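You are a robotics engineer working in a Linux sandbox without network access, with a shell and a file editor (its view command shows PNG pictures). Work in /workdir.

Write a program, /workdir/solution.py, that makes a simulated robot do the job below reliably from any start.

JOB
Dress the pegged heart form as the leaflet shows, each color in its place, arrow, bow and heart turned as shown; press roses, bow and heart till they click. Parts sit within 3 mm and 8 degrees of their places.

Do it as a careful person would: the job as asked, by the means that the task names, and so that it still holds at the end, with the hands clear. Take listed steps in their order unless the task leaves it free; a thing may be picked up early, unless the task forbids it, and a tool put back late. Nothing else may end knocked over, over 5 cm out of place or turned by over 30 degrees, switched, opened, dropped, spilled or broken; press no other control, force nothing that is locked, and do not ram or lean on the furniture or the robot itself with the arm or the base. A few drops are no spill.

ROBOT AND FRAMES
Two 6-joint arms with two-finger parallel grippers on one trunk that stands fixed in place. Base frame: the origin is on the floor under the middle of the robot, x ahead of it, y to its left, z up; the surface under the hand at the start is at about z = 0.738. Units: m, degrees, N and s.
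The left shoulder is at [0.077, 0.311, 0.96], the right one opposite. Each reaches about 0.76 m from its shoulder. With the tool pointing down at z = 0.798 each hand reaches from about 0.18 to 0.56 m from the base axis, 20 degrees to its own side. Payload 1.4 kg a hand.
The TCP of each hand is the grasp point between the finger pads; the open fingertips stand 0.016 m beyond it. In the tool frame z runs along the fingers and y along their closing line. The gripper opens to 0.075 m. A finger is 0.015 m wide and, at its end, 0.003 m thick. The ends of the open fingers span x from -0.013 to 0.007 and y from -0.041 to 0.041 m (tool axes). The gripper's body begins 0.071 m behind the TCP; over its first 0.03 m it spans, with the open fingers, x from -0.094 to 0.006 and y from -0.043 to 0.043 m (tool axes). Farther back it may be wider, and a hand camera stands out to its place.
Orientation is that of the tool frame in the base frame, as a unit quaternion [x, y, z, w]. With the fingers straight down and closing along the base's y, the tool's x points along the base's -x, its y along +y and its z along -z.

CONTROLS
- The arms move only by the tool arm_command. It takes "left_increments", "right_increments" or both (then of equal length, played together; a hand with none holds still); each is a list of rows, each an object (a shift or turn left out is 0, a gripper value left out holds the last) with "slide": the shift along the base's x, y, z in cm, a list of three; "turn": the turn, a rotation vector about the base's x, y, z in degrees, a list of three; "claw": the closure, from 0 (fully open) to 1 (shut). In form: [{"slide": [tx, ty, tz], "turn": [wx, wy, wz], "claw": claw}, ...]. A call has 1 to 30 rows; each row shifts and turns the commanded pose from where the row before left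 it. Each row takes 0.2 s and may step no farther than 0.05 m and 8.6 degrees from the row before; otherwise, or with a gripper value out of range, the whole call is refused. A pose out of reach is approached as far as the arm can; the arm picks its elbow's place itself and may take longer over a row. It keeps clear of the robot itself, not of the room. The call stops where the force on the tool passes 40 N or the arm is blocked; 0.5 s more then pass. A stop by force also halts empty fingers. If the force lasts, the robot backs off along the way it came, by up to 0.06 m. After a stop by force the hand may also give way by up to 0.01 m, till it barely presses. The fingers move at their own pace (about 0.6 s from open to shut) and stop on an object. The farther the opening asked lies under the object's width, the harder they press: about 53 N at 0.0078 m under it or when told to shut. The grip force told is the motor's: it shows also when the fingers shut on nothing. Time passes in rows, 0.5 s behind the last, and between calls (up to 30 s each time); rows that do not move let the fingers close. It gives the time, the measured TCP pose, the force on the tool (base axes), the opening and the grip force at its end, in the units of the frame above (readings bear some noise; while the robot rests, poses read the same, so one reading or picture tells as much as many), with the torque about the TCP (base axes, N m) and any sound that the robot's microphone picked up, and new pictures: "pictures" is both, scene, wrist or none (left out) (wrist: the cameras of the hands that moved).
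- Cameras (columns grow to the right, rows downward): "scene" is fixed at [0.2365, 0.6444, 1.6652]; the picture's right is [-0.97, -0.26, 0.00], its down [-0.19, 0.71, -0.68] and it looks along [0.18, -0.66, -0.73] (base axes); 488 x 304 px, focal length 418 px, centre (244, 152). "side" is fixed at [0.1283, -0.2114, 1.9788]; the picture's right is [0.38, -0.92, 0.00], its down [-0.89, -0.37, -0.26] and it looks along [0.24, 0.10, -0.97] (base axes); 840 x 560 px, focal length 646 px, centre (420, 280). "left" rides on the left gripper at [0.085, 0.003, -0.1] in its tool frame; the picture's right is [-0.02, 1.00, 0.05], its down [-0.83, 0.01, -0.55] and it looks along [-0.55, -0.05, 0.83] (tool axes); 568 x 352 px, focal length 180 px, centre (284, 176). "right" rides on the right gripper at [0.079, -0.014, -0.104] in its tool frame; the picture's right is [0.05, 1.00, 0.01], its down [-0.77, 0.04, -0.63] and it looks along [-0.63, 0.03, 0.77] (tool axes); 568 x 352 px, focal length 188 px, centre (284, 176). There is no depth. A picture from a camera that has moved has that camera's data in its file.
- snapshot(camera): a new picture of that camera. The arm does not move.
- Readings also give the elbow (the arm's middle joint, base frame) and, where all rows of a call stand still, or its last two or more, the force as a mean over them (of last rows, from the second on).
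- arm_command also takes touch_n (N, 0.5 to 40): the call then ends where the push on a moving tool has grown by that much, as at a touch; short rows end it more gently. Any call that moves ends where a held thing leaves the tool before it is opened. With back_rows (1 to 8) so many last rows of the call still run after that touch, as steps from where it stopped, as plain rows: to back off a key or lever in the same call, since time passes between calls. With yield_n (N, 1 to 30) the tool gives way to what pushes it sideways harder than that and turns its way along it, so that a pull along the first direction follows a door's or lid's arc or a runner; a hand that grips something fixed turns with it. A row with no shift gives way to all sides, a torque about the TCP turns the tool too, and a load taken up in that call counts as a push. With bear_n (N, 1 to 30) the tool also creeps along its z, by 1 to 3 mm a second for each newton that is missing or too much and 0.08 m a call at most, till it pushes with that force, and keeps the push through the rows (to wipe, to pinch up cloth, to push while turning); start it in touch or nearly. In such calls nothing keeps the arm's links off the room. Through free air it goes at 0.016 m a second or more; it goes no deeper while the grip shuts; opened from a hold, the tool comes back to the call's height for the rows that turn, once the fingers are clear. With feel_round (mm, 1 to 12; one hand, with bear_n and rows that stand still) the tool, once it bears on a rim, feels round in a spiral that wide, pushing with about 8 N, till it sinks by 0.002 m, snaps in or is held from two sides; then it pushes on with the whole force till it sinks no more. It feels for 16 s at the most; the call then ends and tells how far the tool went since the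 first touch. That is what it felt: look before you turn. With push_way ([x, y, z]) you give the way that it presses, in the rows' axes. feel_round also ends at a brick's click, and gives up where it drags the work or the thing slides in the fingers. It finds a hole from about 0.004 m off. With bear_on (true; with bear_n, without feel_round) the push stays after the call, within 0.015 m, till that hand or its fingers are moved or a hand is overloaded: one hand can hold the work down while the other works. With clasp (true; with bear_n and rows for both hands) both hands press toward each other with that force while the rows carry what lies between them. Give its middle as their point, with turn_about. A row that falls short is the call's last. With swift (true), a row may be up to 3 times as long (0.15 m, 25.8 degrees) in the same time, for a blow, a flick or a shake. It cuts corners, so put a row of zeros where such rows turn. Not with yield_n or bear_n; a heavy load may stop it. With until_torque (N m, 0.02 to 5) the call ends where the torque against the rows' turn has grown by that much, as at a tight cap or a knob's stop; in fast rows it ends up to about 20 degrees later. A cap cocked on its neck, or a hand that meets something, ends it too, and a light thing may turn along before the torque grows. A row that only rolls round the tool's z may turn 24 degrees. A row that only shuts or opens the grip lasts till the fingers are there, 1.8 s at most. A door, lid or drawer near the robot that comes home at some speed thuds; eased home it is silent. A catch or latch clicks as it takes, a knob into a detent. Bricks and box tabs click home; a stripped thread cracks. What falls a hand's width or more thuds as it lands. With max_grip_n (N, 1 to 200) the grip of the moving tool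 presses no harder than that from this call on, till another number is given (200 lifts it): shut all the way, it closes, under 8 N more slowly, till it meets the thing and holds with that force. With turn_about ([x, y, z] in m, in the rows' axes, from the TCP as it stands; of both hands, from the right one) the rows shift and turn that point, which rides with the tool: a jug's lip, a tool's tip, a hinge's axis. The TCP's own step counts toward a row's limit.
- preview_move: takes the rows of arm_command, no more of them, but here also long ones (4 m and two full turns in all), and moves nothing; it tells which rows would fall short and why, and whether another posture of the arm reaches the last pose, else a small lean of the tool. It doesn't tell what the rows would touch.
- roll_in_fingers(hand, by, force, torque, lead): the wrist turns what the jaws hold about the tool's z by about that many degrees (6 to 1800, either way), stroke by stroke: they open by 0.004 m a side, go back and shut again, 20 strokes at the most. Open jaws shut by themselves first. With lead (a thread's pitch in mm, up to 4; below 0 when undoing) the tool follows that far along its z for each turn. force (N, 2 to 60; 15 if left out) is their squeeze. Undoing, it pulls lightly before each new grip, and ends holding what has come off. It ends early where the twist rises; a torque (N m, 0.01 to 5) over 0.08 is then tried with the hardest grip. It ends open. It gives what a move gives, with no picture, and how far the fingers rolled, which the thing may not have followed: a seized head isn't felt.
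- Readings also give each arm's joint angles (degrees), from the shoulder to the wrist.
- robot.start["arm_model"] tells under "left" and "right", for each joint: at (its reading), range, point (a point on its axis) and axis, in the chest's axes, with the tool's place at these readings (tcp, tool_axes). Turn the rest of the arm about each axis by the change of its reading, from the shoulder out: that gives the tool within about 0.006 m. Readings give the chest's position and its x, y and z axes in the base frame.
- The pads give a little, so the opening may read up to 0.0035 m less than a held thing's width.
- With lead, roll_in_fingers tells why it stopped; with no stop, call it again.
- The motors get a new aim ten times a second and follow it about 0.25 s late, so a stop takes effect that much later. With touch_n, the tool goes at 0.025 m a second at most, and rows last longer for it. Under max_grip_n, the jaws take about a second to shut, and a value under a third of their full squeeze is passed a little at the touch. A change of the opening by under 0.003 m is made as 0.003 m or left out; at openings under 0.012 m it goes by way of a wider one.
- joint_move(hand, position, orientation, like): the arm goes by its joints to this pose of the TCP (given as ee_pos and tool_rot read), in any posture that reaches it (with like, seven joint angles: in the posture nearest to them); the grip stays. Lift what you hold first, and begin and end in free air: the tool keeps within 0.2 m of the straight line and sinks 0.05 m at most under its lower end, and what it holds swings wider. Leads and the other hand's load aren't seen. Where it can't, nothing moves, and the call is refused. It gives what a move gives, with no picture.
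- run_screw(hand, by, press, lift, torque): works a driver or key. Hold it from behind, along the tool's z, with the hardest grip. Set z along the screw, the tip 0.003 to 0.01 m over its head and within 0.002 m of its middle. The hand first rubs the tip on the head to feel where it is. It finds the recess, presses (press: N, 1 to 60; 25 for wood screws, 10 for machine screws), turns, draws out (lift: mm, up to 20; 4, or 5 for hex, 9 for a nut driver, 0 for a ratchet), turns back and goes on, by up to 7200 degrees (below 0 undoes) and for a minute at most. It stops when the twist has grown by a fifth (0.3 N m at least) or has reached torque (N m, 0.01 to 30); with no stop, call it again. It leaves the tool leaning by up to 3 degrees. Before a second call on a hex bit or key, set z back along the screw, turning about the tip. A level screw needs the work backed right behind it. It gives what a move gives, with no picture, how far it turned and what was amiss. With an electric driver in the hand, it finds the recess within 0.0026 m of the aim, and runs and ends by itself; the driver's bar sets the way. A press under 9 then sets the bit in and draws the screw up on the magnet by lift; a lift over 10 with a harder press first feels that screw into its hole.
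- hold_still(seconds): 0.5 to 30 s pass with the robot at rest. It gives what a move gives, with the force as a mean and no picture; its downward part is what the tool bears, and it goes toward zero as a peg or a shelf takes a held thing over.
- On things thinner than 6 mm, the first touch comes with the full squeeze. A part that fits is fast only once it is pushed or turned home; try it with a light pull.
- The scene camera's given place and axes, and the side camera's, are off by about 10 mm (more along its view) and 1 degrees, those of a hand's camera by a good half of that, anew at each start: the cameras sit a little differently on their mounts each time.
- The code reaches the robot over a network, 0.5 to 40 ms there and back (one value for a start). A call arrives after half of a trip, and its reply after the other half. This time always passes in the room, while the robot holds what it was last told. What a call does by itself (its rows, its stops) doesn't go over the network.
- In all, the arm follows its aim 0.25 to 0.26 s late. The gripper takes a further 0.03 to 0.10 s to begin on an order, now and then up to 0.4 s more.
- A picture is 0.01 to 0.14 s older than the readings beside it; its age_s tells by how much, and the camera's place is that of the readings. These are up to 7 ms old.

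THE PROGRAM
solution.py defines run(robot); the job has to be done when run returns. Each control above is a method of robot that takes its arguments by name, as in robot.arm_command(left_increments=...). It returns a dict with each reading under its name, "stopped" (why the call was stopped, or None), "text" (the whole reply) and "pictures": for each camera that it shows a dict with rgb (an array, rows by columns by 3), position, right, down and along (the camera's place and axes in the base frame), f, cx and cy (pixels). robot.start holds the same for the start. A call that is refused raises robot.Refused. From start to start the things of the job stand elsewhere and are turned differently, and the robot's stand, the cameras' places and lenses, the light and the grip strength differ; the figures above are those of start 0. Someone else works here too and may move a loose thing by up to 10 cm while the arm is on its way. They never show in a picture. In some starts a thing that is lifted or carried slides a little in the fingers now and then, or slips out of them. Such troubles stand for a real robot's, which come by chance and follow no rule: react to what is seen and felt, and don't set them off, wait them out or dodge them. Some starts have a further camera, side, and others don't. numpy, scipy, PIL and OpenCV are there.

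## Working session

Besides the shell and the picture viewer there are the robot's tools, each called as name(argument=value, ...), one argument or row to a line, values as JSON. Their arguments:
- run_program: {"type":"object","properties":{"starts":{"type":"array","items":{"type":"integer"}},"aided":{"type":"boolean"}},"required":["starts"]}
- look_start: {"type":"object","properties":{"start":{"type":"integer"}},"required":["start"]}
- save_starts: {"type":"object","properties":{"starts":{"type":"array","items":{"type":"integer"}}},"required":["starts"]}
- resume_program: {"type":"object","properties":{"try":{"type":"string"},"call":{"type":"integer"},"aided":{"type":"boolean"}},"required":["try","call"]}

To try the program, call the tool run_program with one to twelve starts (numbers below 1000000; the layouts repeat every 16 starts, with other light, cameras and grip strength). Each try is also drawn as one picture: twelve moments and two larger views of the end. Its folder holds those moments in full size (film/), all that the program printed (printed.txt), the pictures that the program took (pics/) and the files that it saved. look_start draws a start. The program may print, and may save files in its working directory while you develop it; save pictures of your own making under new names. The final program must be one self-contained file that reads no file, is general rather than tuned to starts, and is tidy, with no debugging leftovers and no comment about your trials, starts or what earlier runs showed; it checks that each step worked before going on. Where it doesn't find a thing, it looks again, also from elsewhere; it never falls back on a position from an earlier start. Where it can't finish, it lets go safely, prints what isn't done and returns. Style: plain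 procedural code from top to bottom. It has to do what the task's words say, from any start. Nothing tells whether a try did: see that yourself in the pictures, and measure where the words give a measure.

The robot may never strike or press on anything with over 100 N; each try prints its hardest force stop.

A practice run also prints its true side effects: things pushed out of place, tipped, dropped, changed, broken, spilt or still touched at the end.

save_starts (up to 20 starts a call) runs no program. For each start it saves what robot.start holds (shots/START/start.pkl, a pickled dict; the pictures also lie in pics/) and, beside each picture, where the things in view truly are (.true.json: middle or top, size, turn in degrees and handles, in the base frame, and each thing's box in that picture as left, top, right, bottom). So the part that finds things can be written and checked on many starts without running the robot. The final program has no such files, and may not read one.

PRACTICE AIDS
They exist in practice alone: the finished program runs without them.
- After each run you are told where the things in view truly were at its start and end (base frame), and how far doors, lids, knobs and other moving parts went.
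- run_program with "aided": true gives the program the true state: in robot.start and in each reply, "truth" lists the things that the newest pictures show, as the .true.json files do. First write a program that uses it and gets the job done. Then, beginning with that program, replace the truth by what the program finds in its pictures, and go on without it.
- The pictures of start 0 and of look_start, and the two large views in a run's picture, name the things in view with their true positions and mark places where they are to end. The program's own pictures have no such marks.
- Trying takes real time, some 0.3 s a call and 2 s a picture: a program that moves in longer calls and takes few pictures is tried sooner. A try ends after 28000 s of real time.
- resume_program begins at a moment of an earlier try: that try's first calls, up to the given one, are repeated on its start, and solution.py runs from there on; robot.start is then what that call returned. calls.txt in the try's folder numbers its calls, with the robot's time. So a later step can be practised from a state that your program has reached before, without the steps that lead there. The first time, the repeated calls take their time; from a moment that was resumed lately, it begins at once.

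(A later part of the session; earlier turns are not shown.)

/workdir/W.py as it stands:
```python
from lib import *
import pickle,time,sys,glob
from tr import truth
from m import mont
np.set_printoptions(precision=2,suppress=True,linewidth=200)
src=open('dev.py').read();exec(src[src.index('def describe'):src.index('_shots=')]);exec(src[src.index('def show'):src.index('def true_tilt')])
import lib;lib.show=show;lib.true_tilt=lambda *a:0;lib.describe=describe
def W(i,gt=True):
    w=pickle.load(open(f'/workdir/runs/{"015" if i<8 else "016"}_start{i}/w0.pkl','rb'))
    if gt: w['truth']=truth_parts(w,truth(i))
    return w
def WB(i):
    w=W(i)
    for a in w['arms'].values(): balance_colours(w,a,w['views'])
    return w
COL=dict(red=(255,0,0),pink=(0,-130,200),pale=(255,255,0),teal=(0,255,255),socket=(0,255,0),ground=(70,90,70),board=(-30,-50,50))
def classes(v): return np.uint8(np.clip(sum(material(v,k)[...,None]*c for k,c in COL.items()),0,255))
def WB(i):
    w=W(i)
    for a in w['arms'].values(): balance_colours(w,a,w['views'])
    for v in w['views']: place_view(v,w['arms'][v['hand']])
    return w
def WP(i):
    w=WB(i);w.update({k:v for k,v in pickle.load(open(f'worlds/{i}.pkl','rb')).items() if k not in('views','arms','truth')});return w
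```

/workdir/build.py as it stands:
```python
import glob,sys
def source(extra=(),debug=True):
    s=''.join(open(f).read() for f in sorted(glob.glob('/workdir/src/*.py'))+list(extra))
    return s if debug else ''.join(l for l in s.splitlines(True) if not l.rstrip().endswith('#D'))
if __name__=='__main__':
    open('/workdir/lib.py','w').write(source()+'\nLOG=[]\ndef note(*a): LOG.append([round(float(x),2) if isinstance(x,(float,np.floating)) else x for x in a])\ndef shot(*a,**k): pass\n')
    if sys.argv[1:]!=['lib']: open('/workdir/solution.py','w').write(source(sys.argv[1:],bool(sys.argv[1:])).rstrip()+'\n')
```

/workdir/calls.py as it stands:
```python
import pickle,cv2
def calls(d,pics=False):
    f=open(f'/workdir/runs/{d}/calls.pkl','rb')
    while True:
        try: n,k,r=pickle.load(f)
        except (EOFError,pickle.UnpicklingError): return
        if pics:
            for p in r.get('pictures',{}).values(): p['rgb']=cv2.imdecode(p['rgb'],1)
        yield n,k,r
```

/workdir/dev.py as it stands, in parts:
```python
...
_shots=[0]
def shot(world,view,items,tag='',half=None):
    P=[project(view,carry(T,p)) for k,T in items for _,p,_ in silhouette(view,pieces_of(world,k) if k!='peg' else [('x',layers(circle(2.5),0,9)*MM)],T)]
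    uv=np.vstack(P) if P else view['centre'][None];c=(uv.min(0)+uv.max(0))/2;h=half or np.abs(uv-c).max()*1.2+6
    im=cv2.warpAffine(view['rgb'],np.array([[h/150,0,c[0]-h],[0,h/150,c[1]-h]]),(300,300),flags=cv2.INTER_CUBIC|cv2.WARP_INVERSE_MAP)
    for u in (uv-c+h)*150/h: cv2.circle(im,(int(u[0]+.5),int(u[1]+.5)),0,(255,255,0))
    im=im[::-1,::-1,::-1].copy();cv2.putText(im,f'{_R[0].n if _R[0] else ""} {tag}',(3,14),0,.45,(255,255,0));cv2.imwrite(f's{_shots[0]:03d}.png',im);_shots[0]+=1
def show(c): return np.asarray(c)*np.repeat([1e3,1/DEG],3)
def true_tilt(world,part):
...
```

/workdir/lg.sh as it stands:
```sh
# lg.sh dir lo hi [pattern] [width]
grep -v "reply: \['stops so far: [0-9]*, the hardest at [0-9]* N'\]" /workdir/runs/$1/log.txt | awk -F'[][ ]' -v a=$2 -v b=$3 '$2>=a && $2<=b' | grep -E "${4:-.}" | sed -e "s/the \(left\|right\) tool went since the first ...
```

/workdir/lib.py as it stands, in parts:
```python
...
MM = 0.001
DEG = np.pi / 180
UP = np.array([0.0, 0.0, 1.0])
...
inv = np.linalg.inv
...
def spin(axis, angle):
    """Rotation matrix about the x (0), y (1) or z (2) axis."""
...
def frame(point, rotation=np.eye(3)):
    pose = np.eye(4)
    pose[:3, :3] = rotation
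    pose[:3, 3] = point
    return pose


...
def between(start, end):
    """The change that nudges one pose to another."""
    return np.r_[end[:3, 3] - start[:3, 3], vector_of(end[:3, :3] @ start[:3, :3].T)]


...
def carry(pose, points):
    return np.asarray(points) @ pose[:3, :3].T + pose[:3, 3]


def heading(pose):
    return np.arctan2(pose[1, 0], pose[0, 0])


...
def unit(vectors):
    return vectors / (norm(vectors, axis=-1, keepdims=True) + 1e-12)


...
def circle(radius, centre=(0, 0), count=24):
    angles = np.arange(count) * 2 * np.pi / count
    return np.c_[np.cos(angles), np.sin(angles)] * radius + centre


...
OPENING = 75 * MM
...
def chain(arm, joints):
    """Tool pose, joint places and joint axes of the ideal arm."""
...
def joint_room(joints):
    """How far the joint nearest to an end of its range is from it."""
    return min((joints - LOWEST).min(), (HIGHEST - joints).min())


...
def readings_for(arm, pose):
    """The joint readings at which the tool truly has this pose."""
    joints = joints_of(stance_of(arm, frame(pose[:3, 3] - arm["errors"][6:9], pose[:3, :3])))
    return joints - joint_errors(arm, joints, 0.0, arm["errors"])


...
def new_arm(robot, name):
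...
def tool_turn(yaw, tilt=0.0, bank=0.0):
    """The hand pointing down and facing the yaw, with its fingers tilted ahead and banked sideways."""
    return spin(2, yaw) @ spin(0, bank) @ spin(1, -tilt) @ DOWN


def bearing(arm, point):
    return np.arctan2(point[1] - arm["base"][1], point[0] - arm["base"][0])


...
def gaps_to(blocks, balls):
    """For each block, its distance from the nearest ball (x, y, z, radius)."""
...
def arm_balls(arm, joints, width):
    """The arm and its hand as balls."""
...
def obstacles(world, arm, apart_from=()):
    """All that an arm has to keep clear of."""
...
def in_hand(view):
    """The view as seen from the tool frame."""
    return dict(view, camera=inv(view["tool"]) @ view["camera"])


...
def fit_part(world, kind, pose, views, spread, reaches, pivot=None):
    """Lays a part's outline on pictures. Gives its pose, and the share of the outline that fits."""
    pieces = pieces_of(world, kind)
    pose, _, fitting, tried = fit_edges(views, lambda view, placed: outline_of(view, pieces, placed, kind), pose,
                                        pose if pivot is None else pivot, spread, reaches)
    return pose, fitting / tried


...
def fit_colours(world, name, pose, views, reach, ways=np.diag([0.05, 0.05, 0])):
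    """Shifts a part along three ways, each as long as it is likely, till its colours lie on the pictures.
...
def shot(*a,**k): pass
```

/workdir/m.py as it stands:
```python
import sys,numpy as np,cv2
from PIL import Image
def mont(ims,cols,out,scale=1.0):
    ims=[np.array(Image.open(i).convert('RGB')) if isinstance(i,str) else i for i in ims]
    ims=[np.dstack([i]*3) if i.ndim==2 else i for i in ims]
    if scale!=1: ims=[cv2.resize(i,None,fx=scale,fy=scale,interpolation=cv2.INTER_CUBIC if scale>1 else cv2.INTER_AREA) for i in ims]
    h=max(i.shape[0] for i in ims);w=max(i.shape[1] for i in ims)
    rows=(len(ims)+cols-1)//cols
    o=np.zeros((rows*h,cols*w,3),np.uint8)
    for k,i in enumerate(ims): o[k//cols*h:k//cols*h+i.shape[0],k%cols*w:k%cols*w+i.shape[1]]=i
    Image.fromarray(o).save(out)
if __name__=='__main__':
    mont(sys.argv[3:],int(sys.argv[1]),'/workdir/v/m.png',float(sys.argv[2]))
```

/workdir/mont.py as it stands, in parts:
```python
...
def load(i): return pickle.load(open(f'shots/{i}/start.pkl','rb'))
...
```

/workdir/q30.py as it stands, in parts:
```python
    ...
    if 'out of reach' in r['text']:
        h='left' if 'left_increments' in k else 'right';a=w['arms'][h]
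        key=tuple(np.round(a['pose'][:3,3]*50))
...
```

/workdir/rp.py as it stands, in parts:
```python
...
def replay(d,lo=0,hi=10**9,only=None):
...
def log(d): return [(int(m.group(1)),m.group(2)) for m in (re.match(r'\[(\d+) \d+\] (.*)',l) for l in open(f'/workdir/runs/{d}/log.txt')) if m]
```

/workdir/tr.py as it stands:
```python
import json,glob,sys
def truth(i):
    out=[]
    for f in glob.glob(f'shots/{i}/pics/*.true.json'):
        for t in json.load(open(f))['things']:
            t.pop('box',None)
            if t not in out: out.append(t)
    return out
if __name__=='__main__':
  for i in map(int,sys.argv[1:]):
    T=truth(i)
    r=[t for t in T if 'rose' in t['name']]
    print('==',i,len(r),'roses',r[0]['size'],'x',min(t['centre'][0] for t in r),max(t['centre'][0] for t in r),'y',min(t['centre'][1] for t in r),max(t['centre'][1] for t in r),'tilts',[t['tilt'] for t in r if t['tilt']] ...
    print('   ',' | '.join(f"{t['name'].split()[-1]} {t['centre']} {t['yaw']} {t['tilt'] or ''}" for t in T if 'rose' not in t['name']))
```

```bash
cd /workdir; ./lg.sh 022_start1 0 1000 'dab|DAB|=====|form|grip' 130 | sed -n 1,100p; cat > q32.py <<'E'
from rp import *
ims=[]
for d in sys.argv[1:]:
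    R={}
    for n,l in log(d):
        if l.startswith('DAB'):
            g=re.findall(r'\[(.*?)\]',l);R.setdefault(l.split(' [')[0],[]).append([np.array(x.split(),float) for x in g])
    for k,v in R.items():
        im=np.full((480,480,3),255,np.uint8)
        for r in range(1,6): cv2.circle(im,(240,240),r*45,(220,220,220))
        z0=np.median([b[2] for a,b in v])
        for a,b in v:
            p=np.int32(240+b[:2]*[45,-45]).tolist();cv2.line(im,np.int32(240+a[:2]*[45,-45]).tolist(),p,(200,200,255));cv2.circle(im,p,3,(0,160,0) if b[2]<z0-2 else (255,0,0),-1);cv2.putText(im,f'{b[2]-z0:.1f}',(p[0]+3,p[1]-3),0,.38,(0,0,0))
        cv2.putText(im,f'{d} {k} z0 {z0:.1f}',(5,15),0,.5,(0,0,0));ims.append(im)
mont(ims,3,'v/m.png')
E
rm -f v/m.png; python3 q32.py 022_start1 022_start4
```

```text
[90 164] ===== red rose [54.47 9.59] R tilt40>40 roll15>-12 =2.1
[97 193] grip [-0.15 1.55 0.14] 1.2958 [-0.05 1.6 0.36 0. -0.16 0. ] 0.6897 slide 2.0089 0.0451 true tilt 1 yaw 78.0 mine 0.0
[100 200] grip [-0.4 0.61 -0.59] 1.2419 [ 0.44 0.09 0.23 -0. -0.11 -0. ] 0.593 slide 0.4707 0.0451 true tilt 1 yaw 3.0 mine 1.1
[100 200] form [ 0.03 0.39 0.2 -0.41 0. 0.13] 0.8937
[101 202] grip [-0.29 0.43 -0.45] 1.249 [ 0.12 0.04 0.1 0. -0.09 0. ] 0.6512 slide 0.1724 0.0451 true tilt 1 yaw 3.0 mine 1.0
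[101 202] form [ 0.2 -0.09 1.57 -0.32 -0.08 -0.12] 0.8394
[108 212] dab [-3.05 -0.29 -7.12] want [ 1. 0.01 -0.08] got [ 0. 1.71 0.06 -0.72 -0.19 0.08] [-1.6 -0.5 1.3]
[108 212] DAB red rose [0. 0. 0.] [ 0.28 -0.09 -3.42] 0
[110 214] grip [-0.31 0.51 -0.53] 1.2549 [ 0.71 0.02 -0.3 0. -0.02 0. ] 0.6235 slide 0.1213 0.0451 true tilt 1 yaw 3.0 mine 0.6
[110 214] form [-0.25 0.11 1.09 -0.31 -0.04 -0.03] 0.7684
[111 216] dab [-2.7 -0.81 -0.89] want [-0.07 0.68 -0.24] got [-0.11 0.48 0.06 0.19 -0.11 0.09] [-1.3 -0.3 2.1]
[111 216] DAB red rose [-0.55 -0.95 0. ] [ 0.37 -0.38 -1.58] 0
[112 218] dab [ 0.15 -0.58 1.58] want [-0.26 0.14 -0.18] got [ 0.09 0.43 0.02 -0.4 0.01 -0.06] [-1.8 -0.3 2. ]
[112 218] DAB red rose [ 0.55 -0.95 0. ] [ 0.12 -0.39 -4.1 ] 0
[114 221] dab [-1.35 0.34 -1.2 ] want [0.08 0.27 0.11] got [-0.02 0.83 0.11 -0.09 0.08 -0. ] [-1.5 0.1 1.8]
[114 221] DAB red rose [1.1 0. 0. ] [ 0.17 -0.39 -3.54] 0
[116 224] dab [-1.82 1.32 -1.69] want [0.09 0.4 0.41] got [-0.06 0.68 0.08 -0.01 0.18 0.1 ] [-1.8 -1.5 2. ]
[116 224] DAB red rose [0.55 0.95 0. ] [ 0.76 -0.19 -1.95] 0
[117 227] dab [-1.24 1.22 1.95] want [-0.51 0.7 0.38] got [ 0.07 0.19 -0.01 -0.09 -0.07 -0.1 ] [-0.7 0.7 1.2]
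[117 227] DAB red rose [-0.55 0.95 0. ] [ 0.19 -0.23 -3.29] 0
[119 230] dab [-3.24 0.3 -1.39] want [-0.06 0.83 0.11] got [-0.06 0.57 0.09 0.1 -0.09 0.01] [-1.6 0.1 2.4]
[119 230] DAB red rose [-1.1 0. 0. ] [ 0.38 -0.22 -1.64] 0
[120 232] dab [-2.07 -0.62 1.64] want [-0.47 0.84 -0.18] got [ 0.03 -0.02 0.01 0.01 -0.32 -0.01] [-2.1 0.5 2.6]
[120 232] DAB red rose [-1.65 -0.95 0. ] [ 0.22 -1.04 -1.65] 0
[121 234] dab [-0.27 -0.85 1.65] want [-0.3 0.27 -0.26] got [ 0.14 0.43 -0.01 -0.41 -0.28 -0.01] [-0.9 0.6 1.4]
[121 234] DAB red rose [ 0. -1.91 0. ] [ 0.22 -1.21 -3.77] 0
[123 237] dab [-1.14 0.18 -1.93] want [0.24 0.1 0.06] got [ 0.03 1.3 0.04 -0.27 0.1 0.01] [-2.3 0.1 1.4]
[123 237] DAB red rose [ 1.65 -0.95 0. ] [ 0.05 -1.22 -5.58] 0
[125 241] dab [-0.46 2.08 -0.5 ] want [-0.02 0.17 0.64] got [ 0.04 0.33 0.03 -0.1 0.43 -0.02] [-2.4 -0.2 4.7]
[125 241] DAB red rose [1.65 0.95 0. ] [ 1.8 -0.16 -0.63] 0
[126 243] dab [-1.68 2.16 0.63] want [-0.34 0.71 0.67] got [ 0.03 -0.21 -0.02 0.5 0.41 0.01] [-2.5 -0.8 4. ]
[126 243] DAB red rose [0. 1.91 0. ] [ 0.24 1.3 -1.35] 0
[127 245] dab [-1.91 -0.24 1.35] want [-0.41 0.76 -0.06] got [-0.14 0.12 0.02 -0.1 -0.32 0. ] [-1.3 -0.2 3.4]
[127 245] DAB red rose [-1.65 0.95 0. ] [ 0.24 1.04 -1.33] 0
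[128 246] grip [-0.28 0.43 -0.45] 1.2493 [ 1.02 0.16 -0.29 -0. -0.08 0. ] 0.6395 slide 0.1112 0.0451 true tilt 0 yaw 3.0 mine 0.1
[128 246] form [ 0.07 -0.52 0.3 -0.29 0. 0.06] 0.8
[129 248] dab [-1.5 -2.86 1.33] want [-0.29 0.52 -0.87] got [ 0.09 0.74 -0.26 -0.02 -0.72 -0.09] [-1.5 0.1 1.3]
[129 248] DAB red rose [-1.1 -1.91 0. ] [-0.12 -1.26 -4.64] 0
[131 251] dab [-0.84 -0.72 0.29] want [-0.11 0.26 -0.22] got [ 0.04 0.28 0.07 -0.11 -0.38 -0.09] [-2.5 0.5 3.7]
[131 251] DAB red rose [ 1.1 -1.91 0. ] [ 1.54 -2.35 -0.87] 0
[132 253] dab [0.79 2.31 0.87] want [-0.16 -0.01 0.71] got [ 0.1 0.92 -0.01 -0.41 0.28 0.01] [-0.5 -0.2 1.3]
[132 253] DAB red rose [2.2 0. 0. ] [ 0.4 -1.84 -6.46] 0
[134 257] dab [-0.13 2.7 3.29] want [-0.7 0.62 0.83] got [-0.15 0.08 0.11 0.11 0.17 0.02] [-0.8 -1.3 0.8]
[134 257] DAB red rose [1.1 1.91 0. ] [ 0.59 -0.52 -3.77] 0
[136 260] dab [-3.64 2.51 -1.74] want [-0.1 1.01 0.79] got [-0.09 0.14 0.11 0.82 0.51 -0. ] [-2.5 0.1 4.1]
[136 260] DAB red rose [-1.1 1.91 0. ] [-1.06 1.01 -0.31] 0
[137 262] dab [-1.2 -0.94 0.31] want [-0.14 0.37 -0.28] got [ 0.01 0.01 -0.02 -0.01 -0.29 0.02] [-2.2 -0.5 3.9]
[137 262] DAB red rose [-2.2 0. 0. ] [-1.06 0.85 -0.3 ] 0
[138 264] dab [-1.79 -1.71 0.3 ] want [-0.16 0.51 -0.51] got [ 0.09 0.03 0.04 0.01 -0.61 -0. ] [-1.8 0. 3.1]
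[138 264] DAB red rose [-2.75 -0.95 0. ] [-1.2 -1.14 -0.15] 0
[139 266] dab [-1.04 -0.71 0.15] want [-0.1 0.3 -0.21] got [-0.01 0.07 -0.04 -0.03 -0.5 -0.01] [-2.7 0.1 5.4]
[139 266] DAB red rose [-2.2 -1.91 0. ] [-1.47 -2.79 -0.46] 0
[140 268] dab [ 0.92 -0.12 0.46] want [ 0. -0.23 -0.04] got [-0.01 0.1 0.02 -0.47 -0.2 -0. ] [-4. 0.7 5.5]
[140 268] DAB red rose [-0.55 -2.86 0. ] [-0.14 -3.34 -0.32] 0
[141 270] dab [0.72 0.44 0.32] want [-0.01 -0.16 0.13] got [-0.16 0.04 0.01 -0.11 0. 0.03] [-3.7 0.8 4.3]
[141 270] DAB red rose [ 0.55 -2.86 0. ] [ 0.18 -3.32 -0.41] 0
[142 272] dab [2.09 1.3 0.41] want [ 0.07 -0.53 0.39] got [ 0.17 0.18 -0.03 -0.51 -0.01 -0.03] [-4.5 0.1 5.5]
[142 272] DAB red rose [ 2.2 -1.91 0. ] [ 1.76 -3.25 -0.65] 0
[143 275] dab [1.11 2.24 0.65] want [-0.09 -0.14 0.68] got [ 0.05 -0.03 -0. 0. 0.13 -0. ] [-3.3 -0.6 4.5]
[143 275] DAB red rose [ 2.75 -0.95 0. ] [ 1.76 -3.25 -0.65] 0
[144 275] grip [-0.35 0.77 -0.54] 1.248 [-0.15 0.1 0.29 0. -0.1 0. ] 0.5814 slide 0.3148 0.0451 true tilt 1 yaw 2.0 mine 1.5
[144 275] form [-0.12 -0.67 0.54 -0.41 0.06 -0.12] 0.7684
[145 278] dab [0.89 4.14 0.49] want [-0.15 0.01 1.27] got [ 0. 0.78 -0.01 -0.2 0.68 0. ] [-1. -0.7 1.2]
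[145 278] DAB red rose [2.75 0.95 0. ] [ 0.62 -1.46 -5.63] 0
[147 281] dab [-0.4 3.26 0.52] want [-0.24 0.35 1. ] got [ 0.03 0.12 0.11 -0.18 0.41 -0.01] [-1.4 0.3 3.2]
[147 281] DAB red rose [2.2 1.91 0. ] [ 2.77 0.04 -0.77] 0
[148 283] dab [-2.06 2.93 0.77] want [-0.43 0.88 0.91] got [-0.04 -0.08 -0. 0.18 0.18 -0. ] [-2.7 -0.4 2.9]
[148 283] DAB red rose [0.55 2.86 0. ] [ 2.46 0.61 -0.99] 0
[149 285] dab [-2.88 2.41 0.99] want [-0.52 1.13 0.76] got [-0.01 -0.15 0.03 0.52 0. -0. ] [-0.8 -0.7 2.2]
[149 285] DAB red rose [-0.55 2.86 0. ] [ 0.44 0.5 -1.4 ] 0
[150 287] dab [-2.55 1.55 1.4 ] want [-0.53 1.04 0.49] got [-0.01 -0.19 -0.06 0.64 -0.01 0.03] [-2.9 -0.7 3.8]
[150 287] DAB red rose [-2.2 1.91 0. ] [-1.63 0.37 -1.33] 0
[151 289] dab [-1.09 0.64 1.33] want [-0.36 0.54 0.2 ] got [ 0.06 0.01 -0.02 0.08 -0.07 -0.02] [-3.2 -0.3 3.8]
[151 289] DAB red rose [-2.75 0.95 0. ] [-1.81 0.42 -1.38] 0
[152 291] dab [-0.02 -3.29 1.38] want [-0.15 0.05 -1.01] got [-0.05 0.09 -0. 0. -1.32 0.01] [-2.6 0.3 3.5]
[152 291] DAB red rose [-1.65 -2.86 0. ] [-1.89 -3.34 -0.92] 0
[153 294] dab [3.56 0.28 0.92] want [ 0.14 -0.95 0.07] got [-0.01 0.18 0.05 -0.73 -0.1 -0.01] [-3.6 0.2 5.5]
[153 294] DAB red rose [ 1.65 -2.86 0. ] [ 0.44 -3.52 -0.29] 0
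[154 296] dab [3.05 3.36 0.29] want [ 0.1 -0.73 1.02] got [-0.01 0.17 -0.03 -0.48 0.28 0.02] [-2.9 -0.1 4.7]
[154 296] DAB red rose [3.3 0. 0. ] [ 1.89 -3.3 -0.58] 0
[155 298] dab [0.11 6.16 0.58] want [-0.31 0.36 1.9 ] got [ 0.1 0.19 0.04 0.03 0.81 -0.01] [-2.5 -0.2 2.1]
[155 298] DAB red rose [1.65 2.86 0. ] [ 1.4 -0.49 -2.19] 0
[156 300] dab [-2.86 3.51 2.19] want [-0.77 1.35 1.1 ] got [-0. -0.51 -0.02 0.68 0.4 -0. ] [-1.6 -0.2 3.9]
[156 300] DAB red rose [-1.65 2.86 0. ] [-0.12 0.71 -1.26] 0
[157 302] dab [-3.22 -0.53 1.26] want [-0.5 1.13 -0.14] got [-0. -0.13 -0.04 0.59 -0.59 0.01] [-1.1 0.1 3.2]
[157 302] DAB red rose [-3.3 0. 0. ] [-2.13 -0.55 -1.34] 0
[158 303] grip [-0.29 0.42 -0.45] 1.2411 [ 0.8 0.22 -0.22 -0. -0.09 0. ] 0.6512 slide 0.1695 0.0451 true tilt 1 yaw 2.0 mine 1.1
[158 303] form [ 0.19 0.32 -0.35 -0.38 0.08 0.11] 0.7907
[160 306] grip [-0.39 0.61 -0.59] 1.2502 [ 0.01 0.17 0.41 -0. -0.11 0. ] 0.5647 slide 0.5301 0.0451 true tilt 1 yaw 2.0 mine 0.9
[160 306] form [ 0.46 -0.55 0.25 -0.47 -0.02 -0.03] 0.8995
[161 308] grip [-0.29 0.43 -0.45] 1.2478 [ 0.26 0.12 0.1 -0. -0.08 0. ] 0.6118 slide 0.253 0.0451 true tilt 2 yaw 2.0 mine 1.0
[161 308] form [ 0.54 0.78 1.85 -0.35 -0.15 0.08] 0.8485
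[168 319] ===== bow [ 56.66 -42.08] R tilt25>25 roll72>67 w22 x0 bank0 =4.9
[174 333] grip [-0.53 1.35 -0.19] 0.8747 [-2.27 0.29 0.42 0. 1.13 -2.44] 0.6732 slide 2.4062 0.0211 true tilt 1 yaw -111.0 mine 0.
[177 338] grip [-0.71 0.5 -0.47] 0.7574 [-1.7 -0.13 -0.41 0. 0.11 -0.27] 0.4545 slide 1.9801 0.0211 true tilt 2 yaw -88.0 mine 0.6
[177 338] form [ 1.92 -3.39 0.63 -0.24 -0.01 -0.1 ] 0.9704
[178 340] grip [0.25 0.08 0.21] 0.6937 [-0.77 -0.48 1.01 0. -0.22 -0.63] 0.4118 slide 0.8646 0.0211 true tilt 2 yaw -89.0 mine 0.8
[178 340] form [-1.5 4.27 0.76 -0.11 0.1 0.32] 0.9367
[187 353] dab [-3.13 0.31 -4.59] want [0.49 0.33 0.23] got [ 0.11 1.24 -1.25 1.53 -0. -0.08] [-1.1 -1.2 2.2]
[187 353] DAB bow [0. 0. 0.] [-1.17 -0.66 -0.72] 0
```

View /workdir/v/m.png

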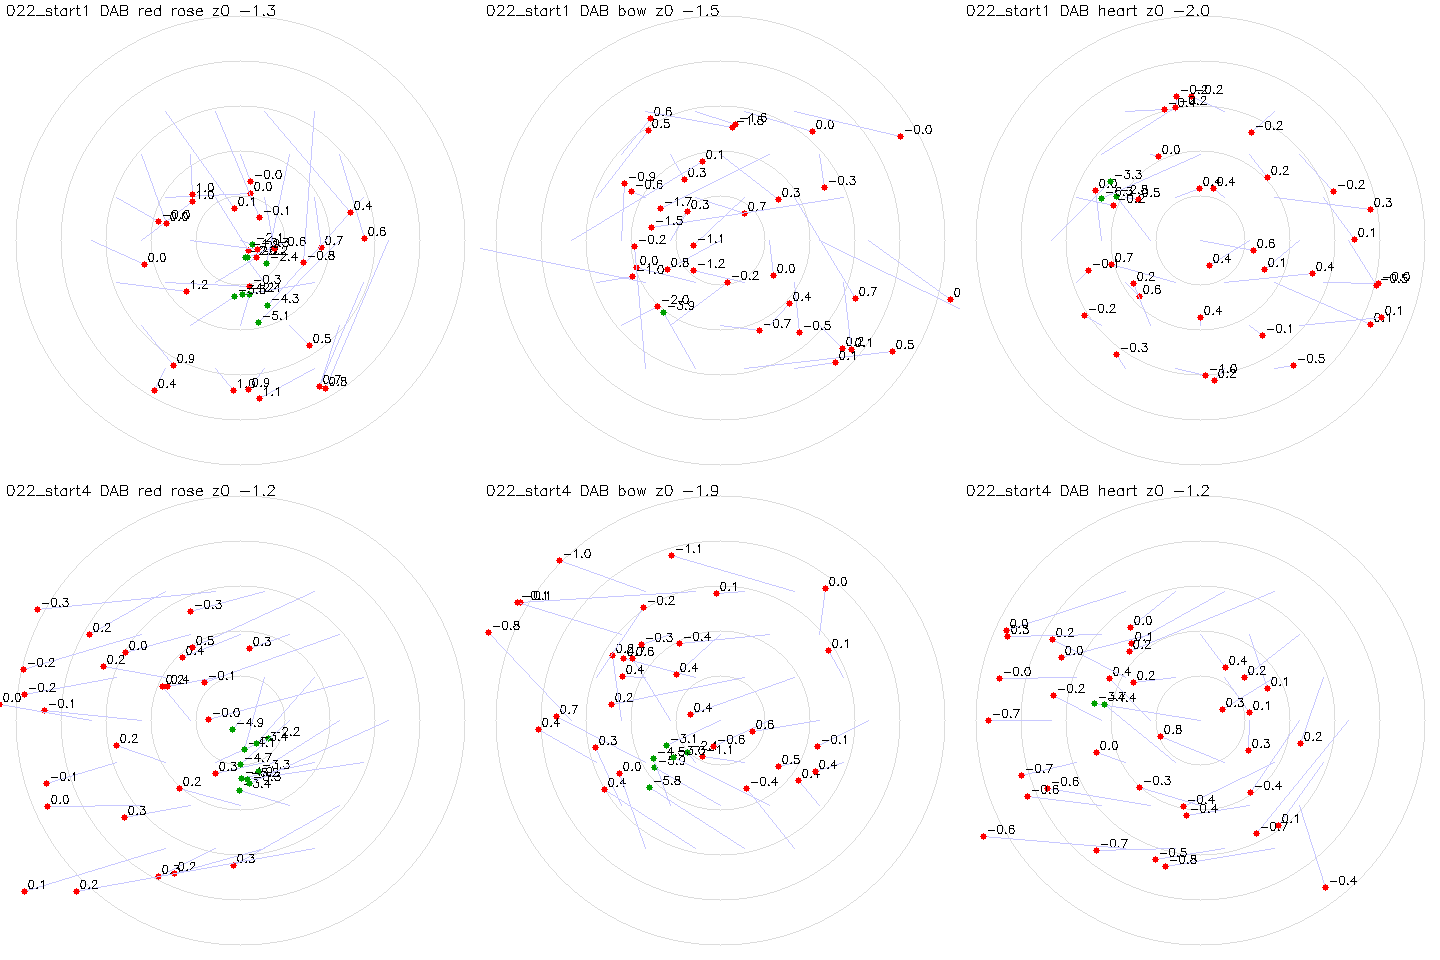

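```bash
cd /workdir && cat > e31.py <<'E'

def run(robot):
    import re
    world = dict(arms={name: new_arm(robot, name) for name in ("left", "right")}, furniture=[], parts=[], table=0.5)
    ch = np.random.default_rng(0); out = []; t0 = _time.time()
    while len(out) < 500 and _time.time() - t0 < 420:
        arm = world["arms"][ch.choice(["left", "right"])]; plate = obstacles(world, arm)[1:2]
        p = np.array([0.3, ch.uniform(-.42, .42), ch.uniform(.765, .84)])
        R = tool_turn(bearing(arm, p - [.08, 0, 0]) + ch.uniform(-105, 105) * DEG, ch.uniform(-45, 48) * DEG); w = ch.choice([.075, .055, .03])
        def gap(x): return gaps_to(plate, arm_balls(arm, readings_for(arm, frame([x, *p[1:]], R)), w))[0]
        xs = np.arange(.4, .1, -.005); g = np.array([gap(x) for x in xs])
        if g[0] < .05 or g.min() > -.015: continue
        a, b = xs[np.argmax(g < .05)], xs[np.argmax(g < -.015)]
        if min(joint_room(readings_for(arm, frame([x, *p[1:]], R))) for x in (a, b)) < 3 * DEG: continue
        way = [chain(arm, arm["aim"])[0], frame([a, p[1], .93], R), frame([a, *p[1:]], R), frame([b, *p[1:]], R)]
        rows = [dict(slide=(s[:3] * 100).tolist(), turn=(s[3:] / DEG).tolist(), claw=float(1 - w / OPENING)) for s in (between(u, v) for u, v in zip(way, way[1:]))]
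        try: r = robot.preview_move(**{arm["name"] + "_increments": rows})
        except robot.Refused as e: continue
        out.append((arm["name"], way[2], way[3], w, r["text"]))
    for a in world["arms"].values(): a.update(robot=None, picture=None)
    _pk.dump((world, out), open("prev.pkl", "wb")); print(len(out))
E
python3 build.py dev.py e31.py
```

```text
(no output)
```

run_program(
  starts=[8],
  aided=true,
)

```text
start 8: the program ran to its end; ended at 18 s after 500 calls; force stops 0; side effects: none; picture: runs/023_start8/film.png
truly, at the start (base frame, m): pegged heart form middle [0.491, 0.018, 0.767], turned -46.0 degrees; cupid arrow middle [0.651, -0.314, 0.763], turned 42.0 degrees; pop-on rose middle [0.325, 0.244, 0.771], turned 23.0 degrees; pop-on rose middle [0.586, 0.499, 0.762], turned 129.0 degrees; pop-on rose middle [0.191, 0.282, 0.771], turned -170.0 degrees; pop-on rose middle [0.24, 0.217, 0.771], turned -21.0 degrees; pop-on rose middle [0.308, 0.17, 0.771], turned -161.0 degrees; pop-on rose middle [0.267, 0.12, 0.771], turned -36.0 degrees; pop-on rose middle [0.437, 0.274, 0.771], turned 74.0 degrees; pop-on rose middle [0.332, 0.32, 0.771], turned -150.0 degrees; pop-on rose middle [0.322, 0.432, 0.762], turned -146.0 degrees; pop-on rose middle [0.496, 0.413, 0.762], turned -56.0 degrees; pop-on rose middle [0.255, 0.331, 0.771], turned -20.0 degrees; ribbon bow middle [0.661, -0.145, 0.761], turned -80.0 degrees; pop-on heart middle [0.473, -0.213, 0.76], turned -28.0 degrees; wreath project board middle [0.483, 0.021, 0.748], turned -60.0 degrees
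truly, at the end (base frame, m): pegged heart form middle [0.491, 0.018, 0.767], turned -46.0 degrees; cupid arrow middle [0.651, -0.314, 0.763], turned 42.0 degrees; pop-on rose middle [0.325, 0.244, 0.771], turned 23.0 degrees; pop-on rose middle [0.586, 0.499, 0.762], turned 129.0 degrees; pop-on rose middle [0.191, 0.282, 0.771], turned -170.0 degrees; pop-on rose middle [0.24, 0.217, 0.771], turned -21.0 degrees; pop-on rose middle [0.308, 0.17, 0.771], turned -161.0 degrees; pop-on rose middle [0.267, 0.12, 0.771], turned -36.0 degrees; pop-on rose middle [0.437, 0.274, 0.771], turned 74.0 degrees; pop-on rose middle [0.332, 0.32, 0.771], turned -150.0 degrees; pop-on rose middle [0.322, 0.432, 0.762], turned -146.0 degrees; pop-on rose middle [0.496, 0.413, 0.762], turned -56.0 degrees; pop-on rose middle [0.255, 0.331, 0.771], turned -20.0 degrees; ribbon bow middle [0.661, -0.145, 0.761], turned -80.0 degrees; pop-on heart middle [0.473, -0.213, 0.76], turned -28.0 degrees; wreath project board middle [0.483, 0.021, 0.748], turned -60.0 degrees
500
```

```bash
cd /workdir; python3 - <<'E'
from W import *
import re,collections
w,O=pickle.load(open('runs/023_start8/prev.pkl','rb'))
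for o in O[:3]: print(o[4][:600],'\n')
print(collections.Counter(re.sub(r'\d+\.\d+','N',o[4])[:150] for o in O).most_common(8))
E
```

```text
right hand would fall short: row 3 (row 3: the arm would meet the robot's body; short by 0.039 m and 0.0 degrees; no clear posture reaches the last pose from here) 

right hand would fall short: row 3 (row 3: the arm would meet the robot's body; short by 0.029 m and 0.0 degrees; no clear posture reaches the last pose from here; it does with the tool turned by [-5.0, 30.0, 2.0] degrees about the base axes) 

left hand would fall short: row 1, 2, 3 (row 1: the arm would meet the other arm; short by 0.139 m and 12.0 degrees; no clear posture reaches the last pose from here) 

[("right hand would fall short: row 3 (row 3: the arm would meet the robot's body; short by N m and N degrees; no clear posture reaches the last pose fro", 186), ('left hand would fall short: row 1, 2, 3 (row 1: the arm would meet the other arm; short by N m and N degrees; no clear posture reaches the last pose f', 136), ("left hand would fall short: row 3 (row 3: the arm would meet the robot's body; short by N m and N degrees; no clear posture reaches the last pose from", 104), ('every row is in reach', 24), ('right hand would fall short: row 1, 2, 3 (row 1: joint 4 at its end (1 is at the shoulder); short by N m and N degrees; no clear posture reaches the l', 16), ('right hand would fall short: row 1, 3 (row 1: joint 4 at its end (1 is at the shoulder); short by N m and N degrees; no clear posture reaches the last', 13), ('left hand would fall short: row 1, 3 (row 1: joint 4 at its end (1 is at the shoulder); short by N m and N degrees; no clear posture reaches the last ', 6), ('right hand would fall short: row 1, 2 (row 1: joint 4 at its end (1 is at the shoulder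); short by N m and N degrees; another posture of the arm reache', 3)]
```

```bash
cd /workdir && cat > q33.py <<'E'
from W import *
import re
w,O=pickle.load(open('runs/023_start8/prev.pkl','rb'));D=[]
for h,A,B,wd,t in O:
    m=re.search(r"short: row 3 \(row 3: the arm would meet the robot's body; short by ([\d.]+) m and ([\d.]+)",t)
    if m or 'every row' in t:
        s=float(m.group(1)) if m else 0
        a=w['arms'][h];T=frame([s,0,0])@B;pl=obstacles(w,a)[1:2];j=readings_for(a,T)
        g=[np.array([gaps_to(pl,b[None])[0] for b in arm_balls(a,j,x)])/MM for x in (wd,.075)]
        D.append((h,T,wd,g[0],g[1],s,A[0,3]-B[0,3]))
if __name__=='__main__':
  for wd in(.075,.055,.03):
    for k in(3,4): print(wd,k,np.percentile([d[k].min() for d in D if d[2]==wd],[0,5,25,50,75,95,100]))
  rows=sorted([(round(np.degrees(np.arctan2(-d[1][1,0],-d[1][0,0]))),round(np.degrees(np.arcsin(-d[1][2,0]))),round(d[1][2,3]*1000),round(d[3][:100].min()),round(d[3][100:].min()),d[3][100:].argmin(),d[0][0]) for d in D if d[2]==.055])
  print('; '.join(' '.join(map(str,r)) for r in rows))
E
python3 q33.py
```

```text
0.075 3 [-19.92 -16.61  -3.49  -1.84  -0.09   9.85  13.05]
0.075 4 [-19.92 -16.61  -3.49  -1.84  -0.09   9.85  13.05]
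0.055 3 [-19.97 -18.21  -1.7    3.45   8.47  12.56  19.28]
0.055 4 [-19.97 -18.21  -3.5   -1.7    2.76  11.48  15.2 ]
0.03 3 [-18.68 -15.66   0.92   8.11  11.51  17.66  22.78]
0.03 4 [-18.68 -15.66  -3.68  -1.82   2.84  10.56  17.38]
-138 33 834 8 46 0 l; -117 -43 839 9 3 3 r; -112 11 774 19 14 6 r; -110 12 823 9 30 0 r; -100 39 790 10 11 0 l; -92 45 785 9 7 0 l; -83 48 799 7 5 0 r; -81 -23 777 8 11 0 l; -63 19 769 7 7 13 l; -62 25 789 18 3 13 r; -54 7 807 4 2 13 r; -45 -30 819 6 38 0 r; -43 28 798 41 8 13 l; -34 35 834 34 -17 13 l; -33 7 799 -14 -4 13 r; -32 -42 806 3 52 13 r; -32 23 792 53 2 13 l; -30 -20 791 1 21 13 l; -29 -40 818 3 56 0 r; -28 12 789 50 -18 13 r; -27 16 839 -1 18 13 r; -25 44 811 79 11 13 r; -23 26 797 70 -6 13 r; -19 -24 774 1 7 13 l; -19 35 794 83 12 13 l; -17 -22 795 -1 26 13 r; -14 -24 769 0 0 13 r; -10 46 772 93 11 13 r; -9 34 827 71 -20 13 r; -8 48 774 94 11 13 r; -6 -6 781 4 -2 13 l; -5 -33 778 -1 14 13 l; -3 -22 812 -2 41 0 l; -3 39 800 103 12 13 l; -2 -30 778 -2 13 13 r; -2 16 788 81 -18 13 r; -1 20 790 87 -14 13 r; 1 48 810 101 10 13 r; 2 20 787 89 -10 13 r; 3 24 805 75 -19 13 l; 6 41 804 99 9 13 r; 9 -9 810 -1 24 2 r; 10 -16 768 0 -5 13 l; 10 -13 823 -1 36 2 r; 17 -12 779 0 1 13 r; 18 -10 829 18 51 2 l; 18 35 767 84 7 13 r; 19 18 787 60 -19 13 r; 29 11 799 1 -13 13 r; 30 -3 819 3 28 2 r; 31 -3 837 2 41 2 l; 32 19 798 41 -18 13 r; 33 -17 772 5 -1 13 r; 36 13 774 42 -11 13 r; 36 14 805 1 -13 13 r; 41 37 830 25 -19 13 r; 42 36 818 44 3 13 r; 47 -11 804 5 22 2 l; 50 28 772 44 5 13 l; 51 33 839 18 -15 13 r; 57 -35 814 7 28 2 l; 57 -24 801 7 21 2 l; 63 -6 814 3 24 2 r; 65 30 834 -1 -8 13 l; 65 35 828 -2 -7 13 r; 68 -37 783 10 21 2 r; 68 36 836 0 -7 13 r; 70 23 830 3 6 13 r; 75 5 770 8 9 13 l; 75 11 797 10 15 2 r; 79 31 767 8 7 2 l; 80 10 835 4 37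 2 r; 80 21 807 8 17 2 r; 85 -24 770 8 9 2 l; 85 -11 812 4 13 8 l; 87 23 771 8 6 2 r; 90 -23 811 9 7 8 r; 92 -39 770 9 6 2 l; 92 26 800 8 10 2 l; 104 -13 820 12 12 8 l; 105 15 782 14 14 8 r; 109 32 818 11 23 2 r; 113 39 839 8 35 2 r; 116 -41 784 5 -8 8 l; 119 19 794 12 19 8 r; 120 4 827 7 31 8 l; 121 -28 832 9 3 8 l; 122 -7 779 23 12 8 r; 123 16 793 13 18 8 l; 124 44 766 19 20 8 r; 126 -36 768 3 -3 5 l; 130 -5 783 24 12 8 r; 134 -6 823 12 15 8 r; 139 -13 785 26 9 8 r; 141 -30 791 23 1 8 r; 158 20 825 3 37 5 r
```

```bash
cd /workdir && python3 - <<'E'
from q33 import *
for d in D:
    if d[4].min()>1.5 and d[5]>0:
        h,T=d[:2];a=w['arms'][h];pl=obstacles(w,a)[1]
        # plate front face & top edge in the tool frame: nearest point to the palm's middle
        c=carry(T,[-.04,0,-.09]);q=np.array([.16,c[1],np.clip(c[2],.79,.87)])
        print(h[0],round(np.degrees(np.arctan2(-T[1,0],-T[0,0]))),round(np.degrees(np.arcsin(-T[2,0]))),round(T[2,3]*1000),'f',round(d[4][:100].min()),'p',round(d[4][100:].min()),d[4][100:].argmin(),'s',round(d[5]*1e3),round(d[6]*1e3),end='; ')
E
```

```text
r 99 4 775 f 4 p 9 8 s 29 65; r 122 -6 805 f 11 p 12 8 s 58 95; r -23 46 804 f 76 p 11 13 s 28 65; l 50 28 772 f 36 p 5 13 s 25 65; l 41 31 775 f 52 p 8 13 s 26 65; r 111 8 768 f 9 p 12 8 s 32 65; r 105 15 782 f 4 p 14 8 s 41 75; r 2 28 780 f 104 p 7 13 s 23 65; l -29 29 782 f 63 p 12 13 s 30 65; r 109 34 789 f 3 p 17 5 s 36 70; r 117 10 792 f 7 p 17 8 s 42 80; r 108 26 780 f 3 p 16 8 s 41 75; l -116 37 802 f 4 p 24 3 s 30 75; l -126 16 783 f 11 p 18 6 s 53 85; l 18 -10 829 f 15 p 51 2 s 34 65; l -108 35 771 f 3 p 15 6 s 37 70; r 137 -6 770 f 18 p 10 8 s 25 65; r 103 -4 807 f 3 p 14 8 s 34 80; r -22 19 772 f 79 p 5 13 s 21 65; r 130 -5 783 f 16 p 12 8 s 31 65; r -9 29 772 f 97 p 7 13 s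 24 65; r 119 19 794 f 5 p 19 8 s 37 75; r 146 44 772 f 13 p 21 8 s 29 65; r 36 46 827 f 45 p 5 13 s 23 65; r -53 34 785 f 29 p 8 13 s 27 65; r 107 31 782 f 5 p 16 5 s 25 75; r -117 -43 839 f 3 p 3 3 s 49 100; r 140 35 823 f 4 p 41 5 s 20 65; r 102 -11 824 f 7 p 15 8 s 40 90; l -120 36 822 f 5 p 32 0 s 25 70; r -10 46 772 f 91 p 11 13 s 54 90; r 144 -8 823 f 10 p 12 8 s 62 110; r 124 44 766 f 11 p 20 8 s 42 70; l 4 45 824 f 98 p 10 13 s 29 65; l -32 23 792 f 48 p 2 13 s 21 65; r 119 27 776 f 7 p 17 8 s 45 75; r 16 29 773 f 87 p 8 13 s 24 65; l 123 16 793 f 8 p 18 8 s 39 75; r -14 31 767 f 92 p 8 13 s 24 65; r -9 43 822 f 99 p 10 13 s 29 65; r -62 25 789 f 9 p 3 13 s 22 65; r 106 -26 779 f 6 p 7 8 s 25 65; r 139 -13 785 f 19 p 9 8 s 27 65; l -122 0 798 f 13 p 17 6 s 41 75; l 41 42 794 f 51 p 9 13 s 27 65; r 1 48 810 f 101 p 10 13 s 25 65; r 134 -6 823 f 5 p 15 8 s 46 95; l 120 4 827 f 4 p 31 8 s 35 85; r -2 15 836 f 62 p 17 13 s 90 170; l 122 -7 835 f 2 p 26 8 s 52 110; r 120 -24 809 f 11 p 7 8 s 24 65; r 128 19 781 f 13 p 19 8 s 37 70; l 104 -13 820 f 2 p 12 8 s 46 85; l 50 37 792 f 36 p 7 13 s 25 65; l -3 39 800 f 103 p 12 13 s 32 65; r 108 -17 796 f 7 p 9 8 s 23 65; l -95 -20 770 f 2 p 7 6 s 25 65; l -19 35 794 f 80 p 12 13 s 30 65; r -20 4 834 f 2 p 34 13 s 31 130; r -25 44 811 f 75 p 11 13 s 31 65; r 100 -19 779 f 3 p 7 8 s 18 65; r 135 21 812 f 2 p 30 5 s 46 80; r 127 -9 799 f 15 p 11 8 s 31 70; r -8 48 774 f 92 p 11 13 s 49 85; l -43 28 798 f 34 p 8 13 s 26 65; r -33 32 788 f 66 p 10 13 s 27 65; r 42 36 818 f 37 p 3 13 s 20 65; l -46 39 775 f 29 p 9 13 s 29 65; r 128 38 779 f 9 p 22 8 s 34 75; r 6 41 804 f 98 p 9 13 s 27 65; r -112 11 774 f 10 p 14 6 s 37 70; r 126 37 827 f 3 p 37 2 s 37 65; r -9 46 770 f 94 p 11 13 s 54 90; r 122 -7 779 f 14 p 12 8 s 32 65; l 55 44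 780 f 24 p 4 13 s 22 65; r -110 12 823 f 3 p 30 0 s 33 75; r -118 32 807 f 4 p 27 0 s 47 75; r -123 -32 797 f 4 p 3 6 s 27 75; r 5 26 788 f 100 p 5 13 s 24 65; r 18 35 767 f 81 p 7 13 s 26 65; l 44 40 827 f 46 p 7 13 s 27 65; r 109 32 818 f 3 p 23 2 s 32 70; l 17 46 804 f 85 p 11 13 s 27 65; 
```

```bash
cd /workdir && cat > q34.py <<'E'
from rp import *
R=[]
for d in sys.argv[1:]:
    L=log(d);cur=None;B={};S={}
    for n,l in L:
        if l.startswith('====='): cur=' '.join(l.split()[1:3]).split(' [')[0];first=None
        if l.startswith('before') and first is None: first=n;B[n]=np.array(re.search(r'\[(.*)\]',l).group(1).split(),float)
        if l.startswith('felt') and l.endswith(' 1'): S[n]=(first,cur)
    H={}
    for i,w,k,r,v in replay(d,hi=max(S),only=()):
        a=w['arms']['left' if 'left_increments' in k or k.get('hand')=='left' else 'right'];H[i]=a['pose'].copy()
        if i in S:
            f,name=S[i];off=inv(H[f])@frame(H[f][:3,3]-UP*(.027 if 'rose' in name else .02))
            j=i-1 if (H[i]@off)[2,3]-(H[i-1]@off)[2,3]>-5*MM else i
            e=B[f][:3]+((H[j]@off)[:3,3]-(H[f]@off)[:3,3])/MM
            ray=(H[f]@off)[:3,3]-(H[f]@a['mount'])[:3,3]
            o=[e@spin(2,y) for y in(bearing(a,H[f][:3,3]),np.arctan2(ray[1],ray[0]),heading(w['form']))]
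            R.append((name.split()[-1],j<i,*o))
            if 'rose' not in name: print(d,name,j<i,'radial',o[0].round(1),'ray',o[1][:2].round(1),'part',o[2][:2].round(1))
for k in('rose','bow','heart'):
  for pre in(True,False):
    X=np.array([np.r_[r[2],r[3][:2],r[4][:2]] for r in R if r[0]==k and r[1]==pre])
    if len(X): print(k,pre,len(X),X.mean(0),X.std(0))
E
python3 q34.py 020_start0 020_start2 020_start4 020_start5 020_start7 021_start6 022_start1 022_start4 019_start0 018_start4 2>&1 | tail -30
```

```text
020_start0 bow False radial [ 0.1 -1.2 -0.2] ray [-1.1 -0.6] part [1.1 0.5]
020_start0 heart False radial [-1.1  0.6 -0.4] ray [-1.1 -0.5] part [-0.2 -1.2]
020_start2 bow False radial [-0.7  2.5  0.5] ray [-2.6 -0.3] part [-2.5 -1. ]
020_start2 heart False radial [-0.2 -0.5 -0.5] ray [ 0.3 -0.5] part [ 0.5 -0.1]
020_start4 bow False radial [ 0.2 -0.4 -0. ] ray [0.3 0.3] part [0.2 0.3]
020_start5 bow False radial [-0.9  0.4 -1.7] ray [-0.2  1. ] part [-0. -1.]
020_start5 heart False radial [-0.8  3.2 -1. ] ray [-3.2  0.8] part [-2.7 -2. ]
020_start7 bow False radial [-1.5 -2.1 -0.9] ray [-2.4  1. ] part [ 2.2 -1.4]
020_start7 heart False radial [ 0.5 -0.7 -2.7] ray [ 0.8 -0.2] part [0.7 0.5]
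022_start1 bow False radial [ 1.4  0.1 -0.3] ray [ 0.5 -1.3] part [-0.4  1.4]
022_start1 heart False radial [-1.2  0.5 -1.5] ray [-1.2 -0.5] part [-0.3 -1.3]
022_start4 bow False radial [ 0.4 -1.2 -2.5] ray [1.1 0.7] part [0.9 0.9]
022_start4 heart True radial [-3.   0.6  3.1] ray [-1.6 -2.6] part [ 0.8 -2.9]
019_start0 bow False radial [0.5 0.2 0.2] ray [ 0.4 -0.4] part [-0.3  0.4]
Traceback (most recent call last):
  File "/workdir/q34.py", line 10, in <module>
    for i,w,k,r,v in replay(d,hi=max(S),only=()):
                                 ~~~^^^
ValueError: max() iterable argument is empty
```

```bash
cd /workdir && cat > q35.py <<'E'
from rp import *
import os
exec(src[src.index('_shots='):src.index('def show')].replace("cv2.imwrite(f's{_shots[0]:03d}.png',im)","IMS.append(im)"));IMS=[];_R=[None]
for d in sys.argv[1:]:
    L=log(d);cur='';M=[]
    for n,l in L:
        if l.startswith('====='):
            if M: break
            cur=l
        if cur.startswith('===== bow') and l.startswith('grip') and len(M)<3: M.append(n)
    for i,w,k,r,v in replay(d,min(M),max(M),only=M):
        if v is None: continue
        a=w['arms'][v['hand']];part=[p for p in w['parts'] if p['kind']=='bow'][0];s=in_hand(v)
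        if i==M[0]:
            g=inv(a['pose'])@part['pose'];g=fit_colours(w,'bow',g,[s],.02,(a['pose'][:3,:3].T*[.01,.01,.001]).T)[0]
        up=a['pose'][2,:3];ah=unit(np.cross([0,1,0],up));pv=frame([0,0,0],np.array([ah,np.cross(up,ah),up]).T);o=[]
        for play in((.01,.7,6),(4,.7,6),(4,3,6)):
            p,sh=fit_part(w,'bow',g,[s],np.r_[3*MM,3*MM,2*MM,np.array(play)*DEG],(7,4,2.5,1.5),pv);P=a['pose']@p;o.append((p,sh,(P[2,:2]/DEG).round(1),round(heading(P)/DEG)))
        g=o[1][0];t=[t for t in r['truth'] if 'bow' in t['name']][0]
        print(d,i,t['tilt'],t['yaw'],[(round(float(x[1]),2),x[2].tolist(),x[3]) for x in o])
        if i!=M[1]: shot(w,s,[('bow',g)],f'{d[-7:]} {i}')
mont(IMS,6,'v/m.png')
E
rm -f v/m.png; python3 q35.py 021_start1 022_start1 022_start4 021_start6 020_start2 020_start7
```

```text
021_start1 474 0 -108.0 [(0.76, [0.2, -0.1], -109), (0.78, [0.1, -0.3], -109), (0.78, [0.1, -0.2], -109)]
021_start1 477 1 -89.0 [(0.42, [0.4, -0.8], -91), (0.39, [-1.3, -3.8], -84), (0.41, [0.7, -2.2], -91)]
021_start1 478 0 -88.0 [(0.42, [-1.8, -4.1], -87), (0.42, [-2.6, -5.6], -86), (0.42, [-2.8, -5.6], -86)]
022_start1 174 1 -111.0 [(0.67, [1.2, -0.3], -112), (0.72, [0.5, -2.6], -110), (0.76, [0.9, -2.5], -110)]
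022_start1 177 2 -88.0 [(0.43, [-0.7, -2.9], -90), (0.46, [-0.5, -4.1], -90), (0.47, [-0.2, -4.2], -90)]
022_start1 178 2 -89.0 [(0.42, [-0.4, -4.3], -90), (0.45, [-0.5, -5.9], -89), (0.46, [0.0, -6.3], -89)]
022_start4 173 0 -24.0 [(0.79, [-0.6, -0.1], -25), (0.79, [-0.1, -1.7], -26), (0.81, [-0.1, -1.7], -26)]
022_start4 176 1 -98.0 [(0.51, [-0.3, -2.3], -99), (0.57, [-0.1, -4.4], -100), (0.56, [-0.6, -4.4], -100)]
022_start4 177 1 -98.0 [(0.5, [-0.5, -4.4], -100), (0.55, [-0.2, -5.3], -101), (0.54, [-0.9, -4.8], -100)]
021_start6 352 3 -98.0 [(0.6, [-0.1, 0.0], -96), (0.67, [0.7, 1.5], -97), (0.64, [0.7, 1.5], -97)]
021_start6 355 9 -76.0 [(0.44, [1.5, 1.6], -69), (0.41, [1.7, 5.3], -71), (0.41, [1.8, 5.4], -72)]
021_start6 356 9 -83.0 [(0.44, [1.4, 4.8], -81), (0.33, [1.9, 5.2], -82), (0.42, [2.6, 6.2], -82)]
020_start2 545 0 -117.0 [(0.82, [-0.4, -0.1], -117), (0.82, [-0.3, -0.2], -117), (0.82, [-0.4, -0.2], -117)]
020_start2 548 2 -100.0 [(0.61, [-2.0, -2.6], -100), (0.6, [-0.8, -5.5], -101), (0.62, [-3.4, -4.4], -101)]
020_start2 549 3 -101.0 [(0.61, [1.1, -4.2], -102), (0.62, [1.1, -4.3], -102), (0.62, [0.9, -4.1], -102)]
020_start7 397 0 -109.0 [(0.79, [0.4, -0.1], -110), (0.82, [0.3, -0.5], -109), (0.81, [0.4, -0.4], -109)]
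020_start7 400 1 -83.0 [(0.52, [1.2, -1.2], -83), (0.5, [0.8, -2.4], -82), (0.51, [2.4, -3.1], -83)]
020_start7 401 1 -84.0 [(0.5, [0.9, -1.1], -83), (0.46, [1.0, -0.4], -83), (0.49, [2.6, -0.8], -83)]
```

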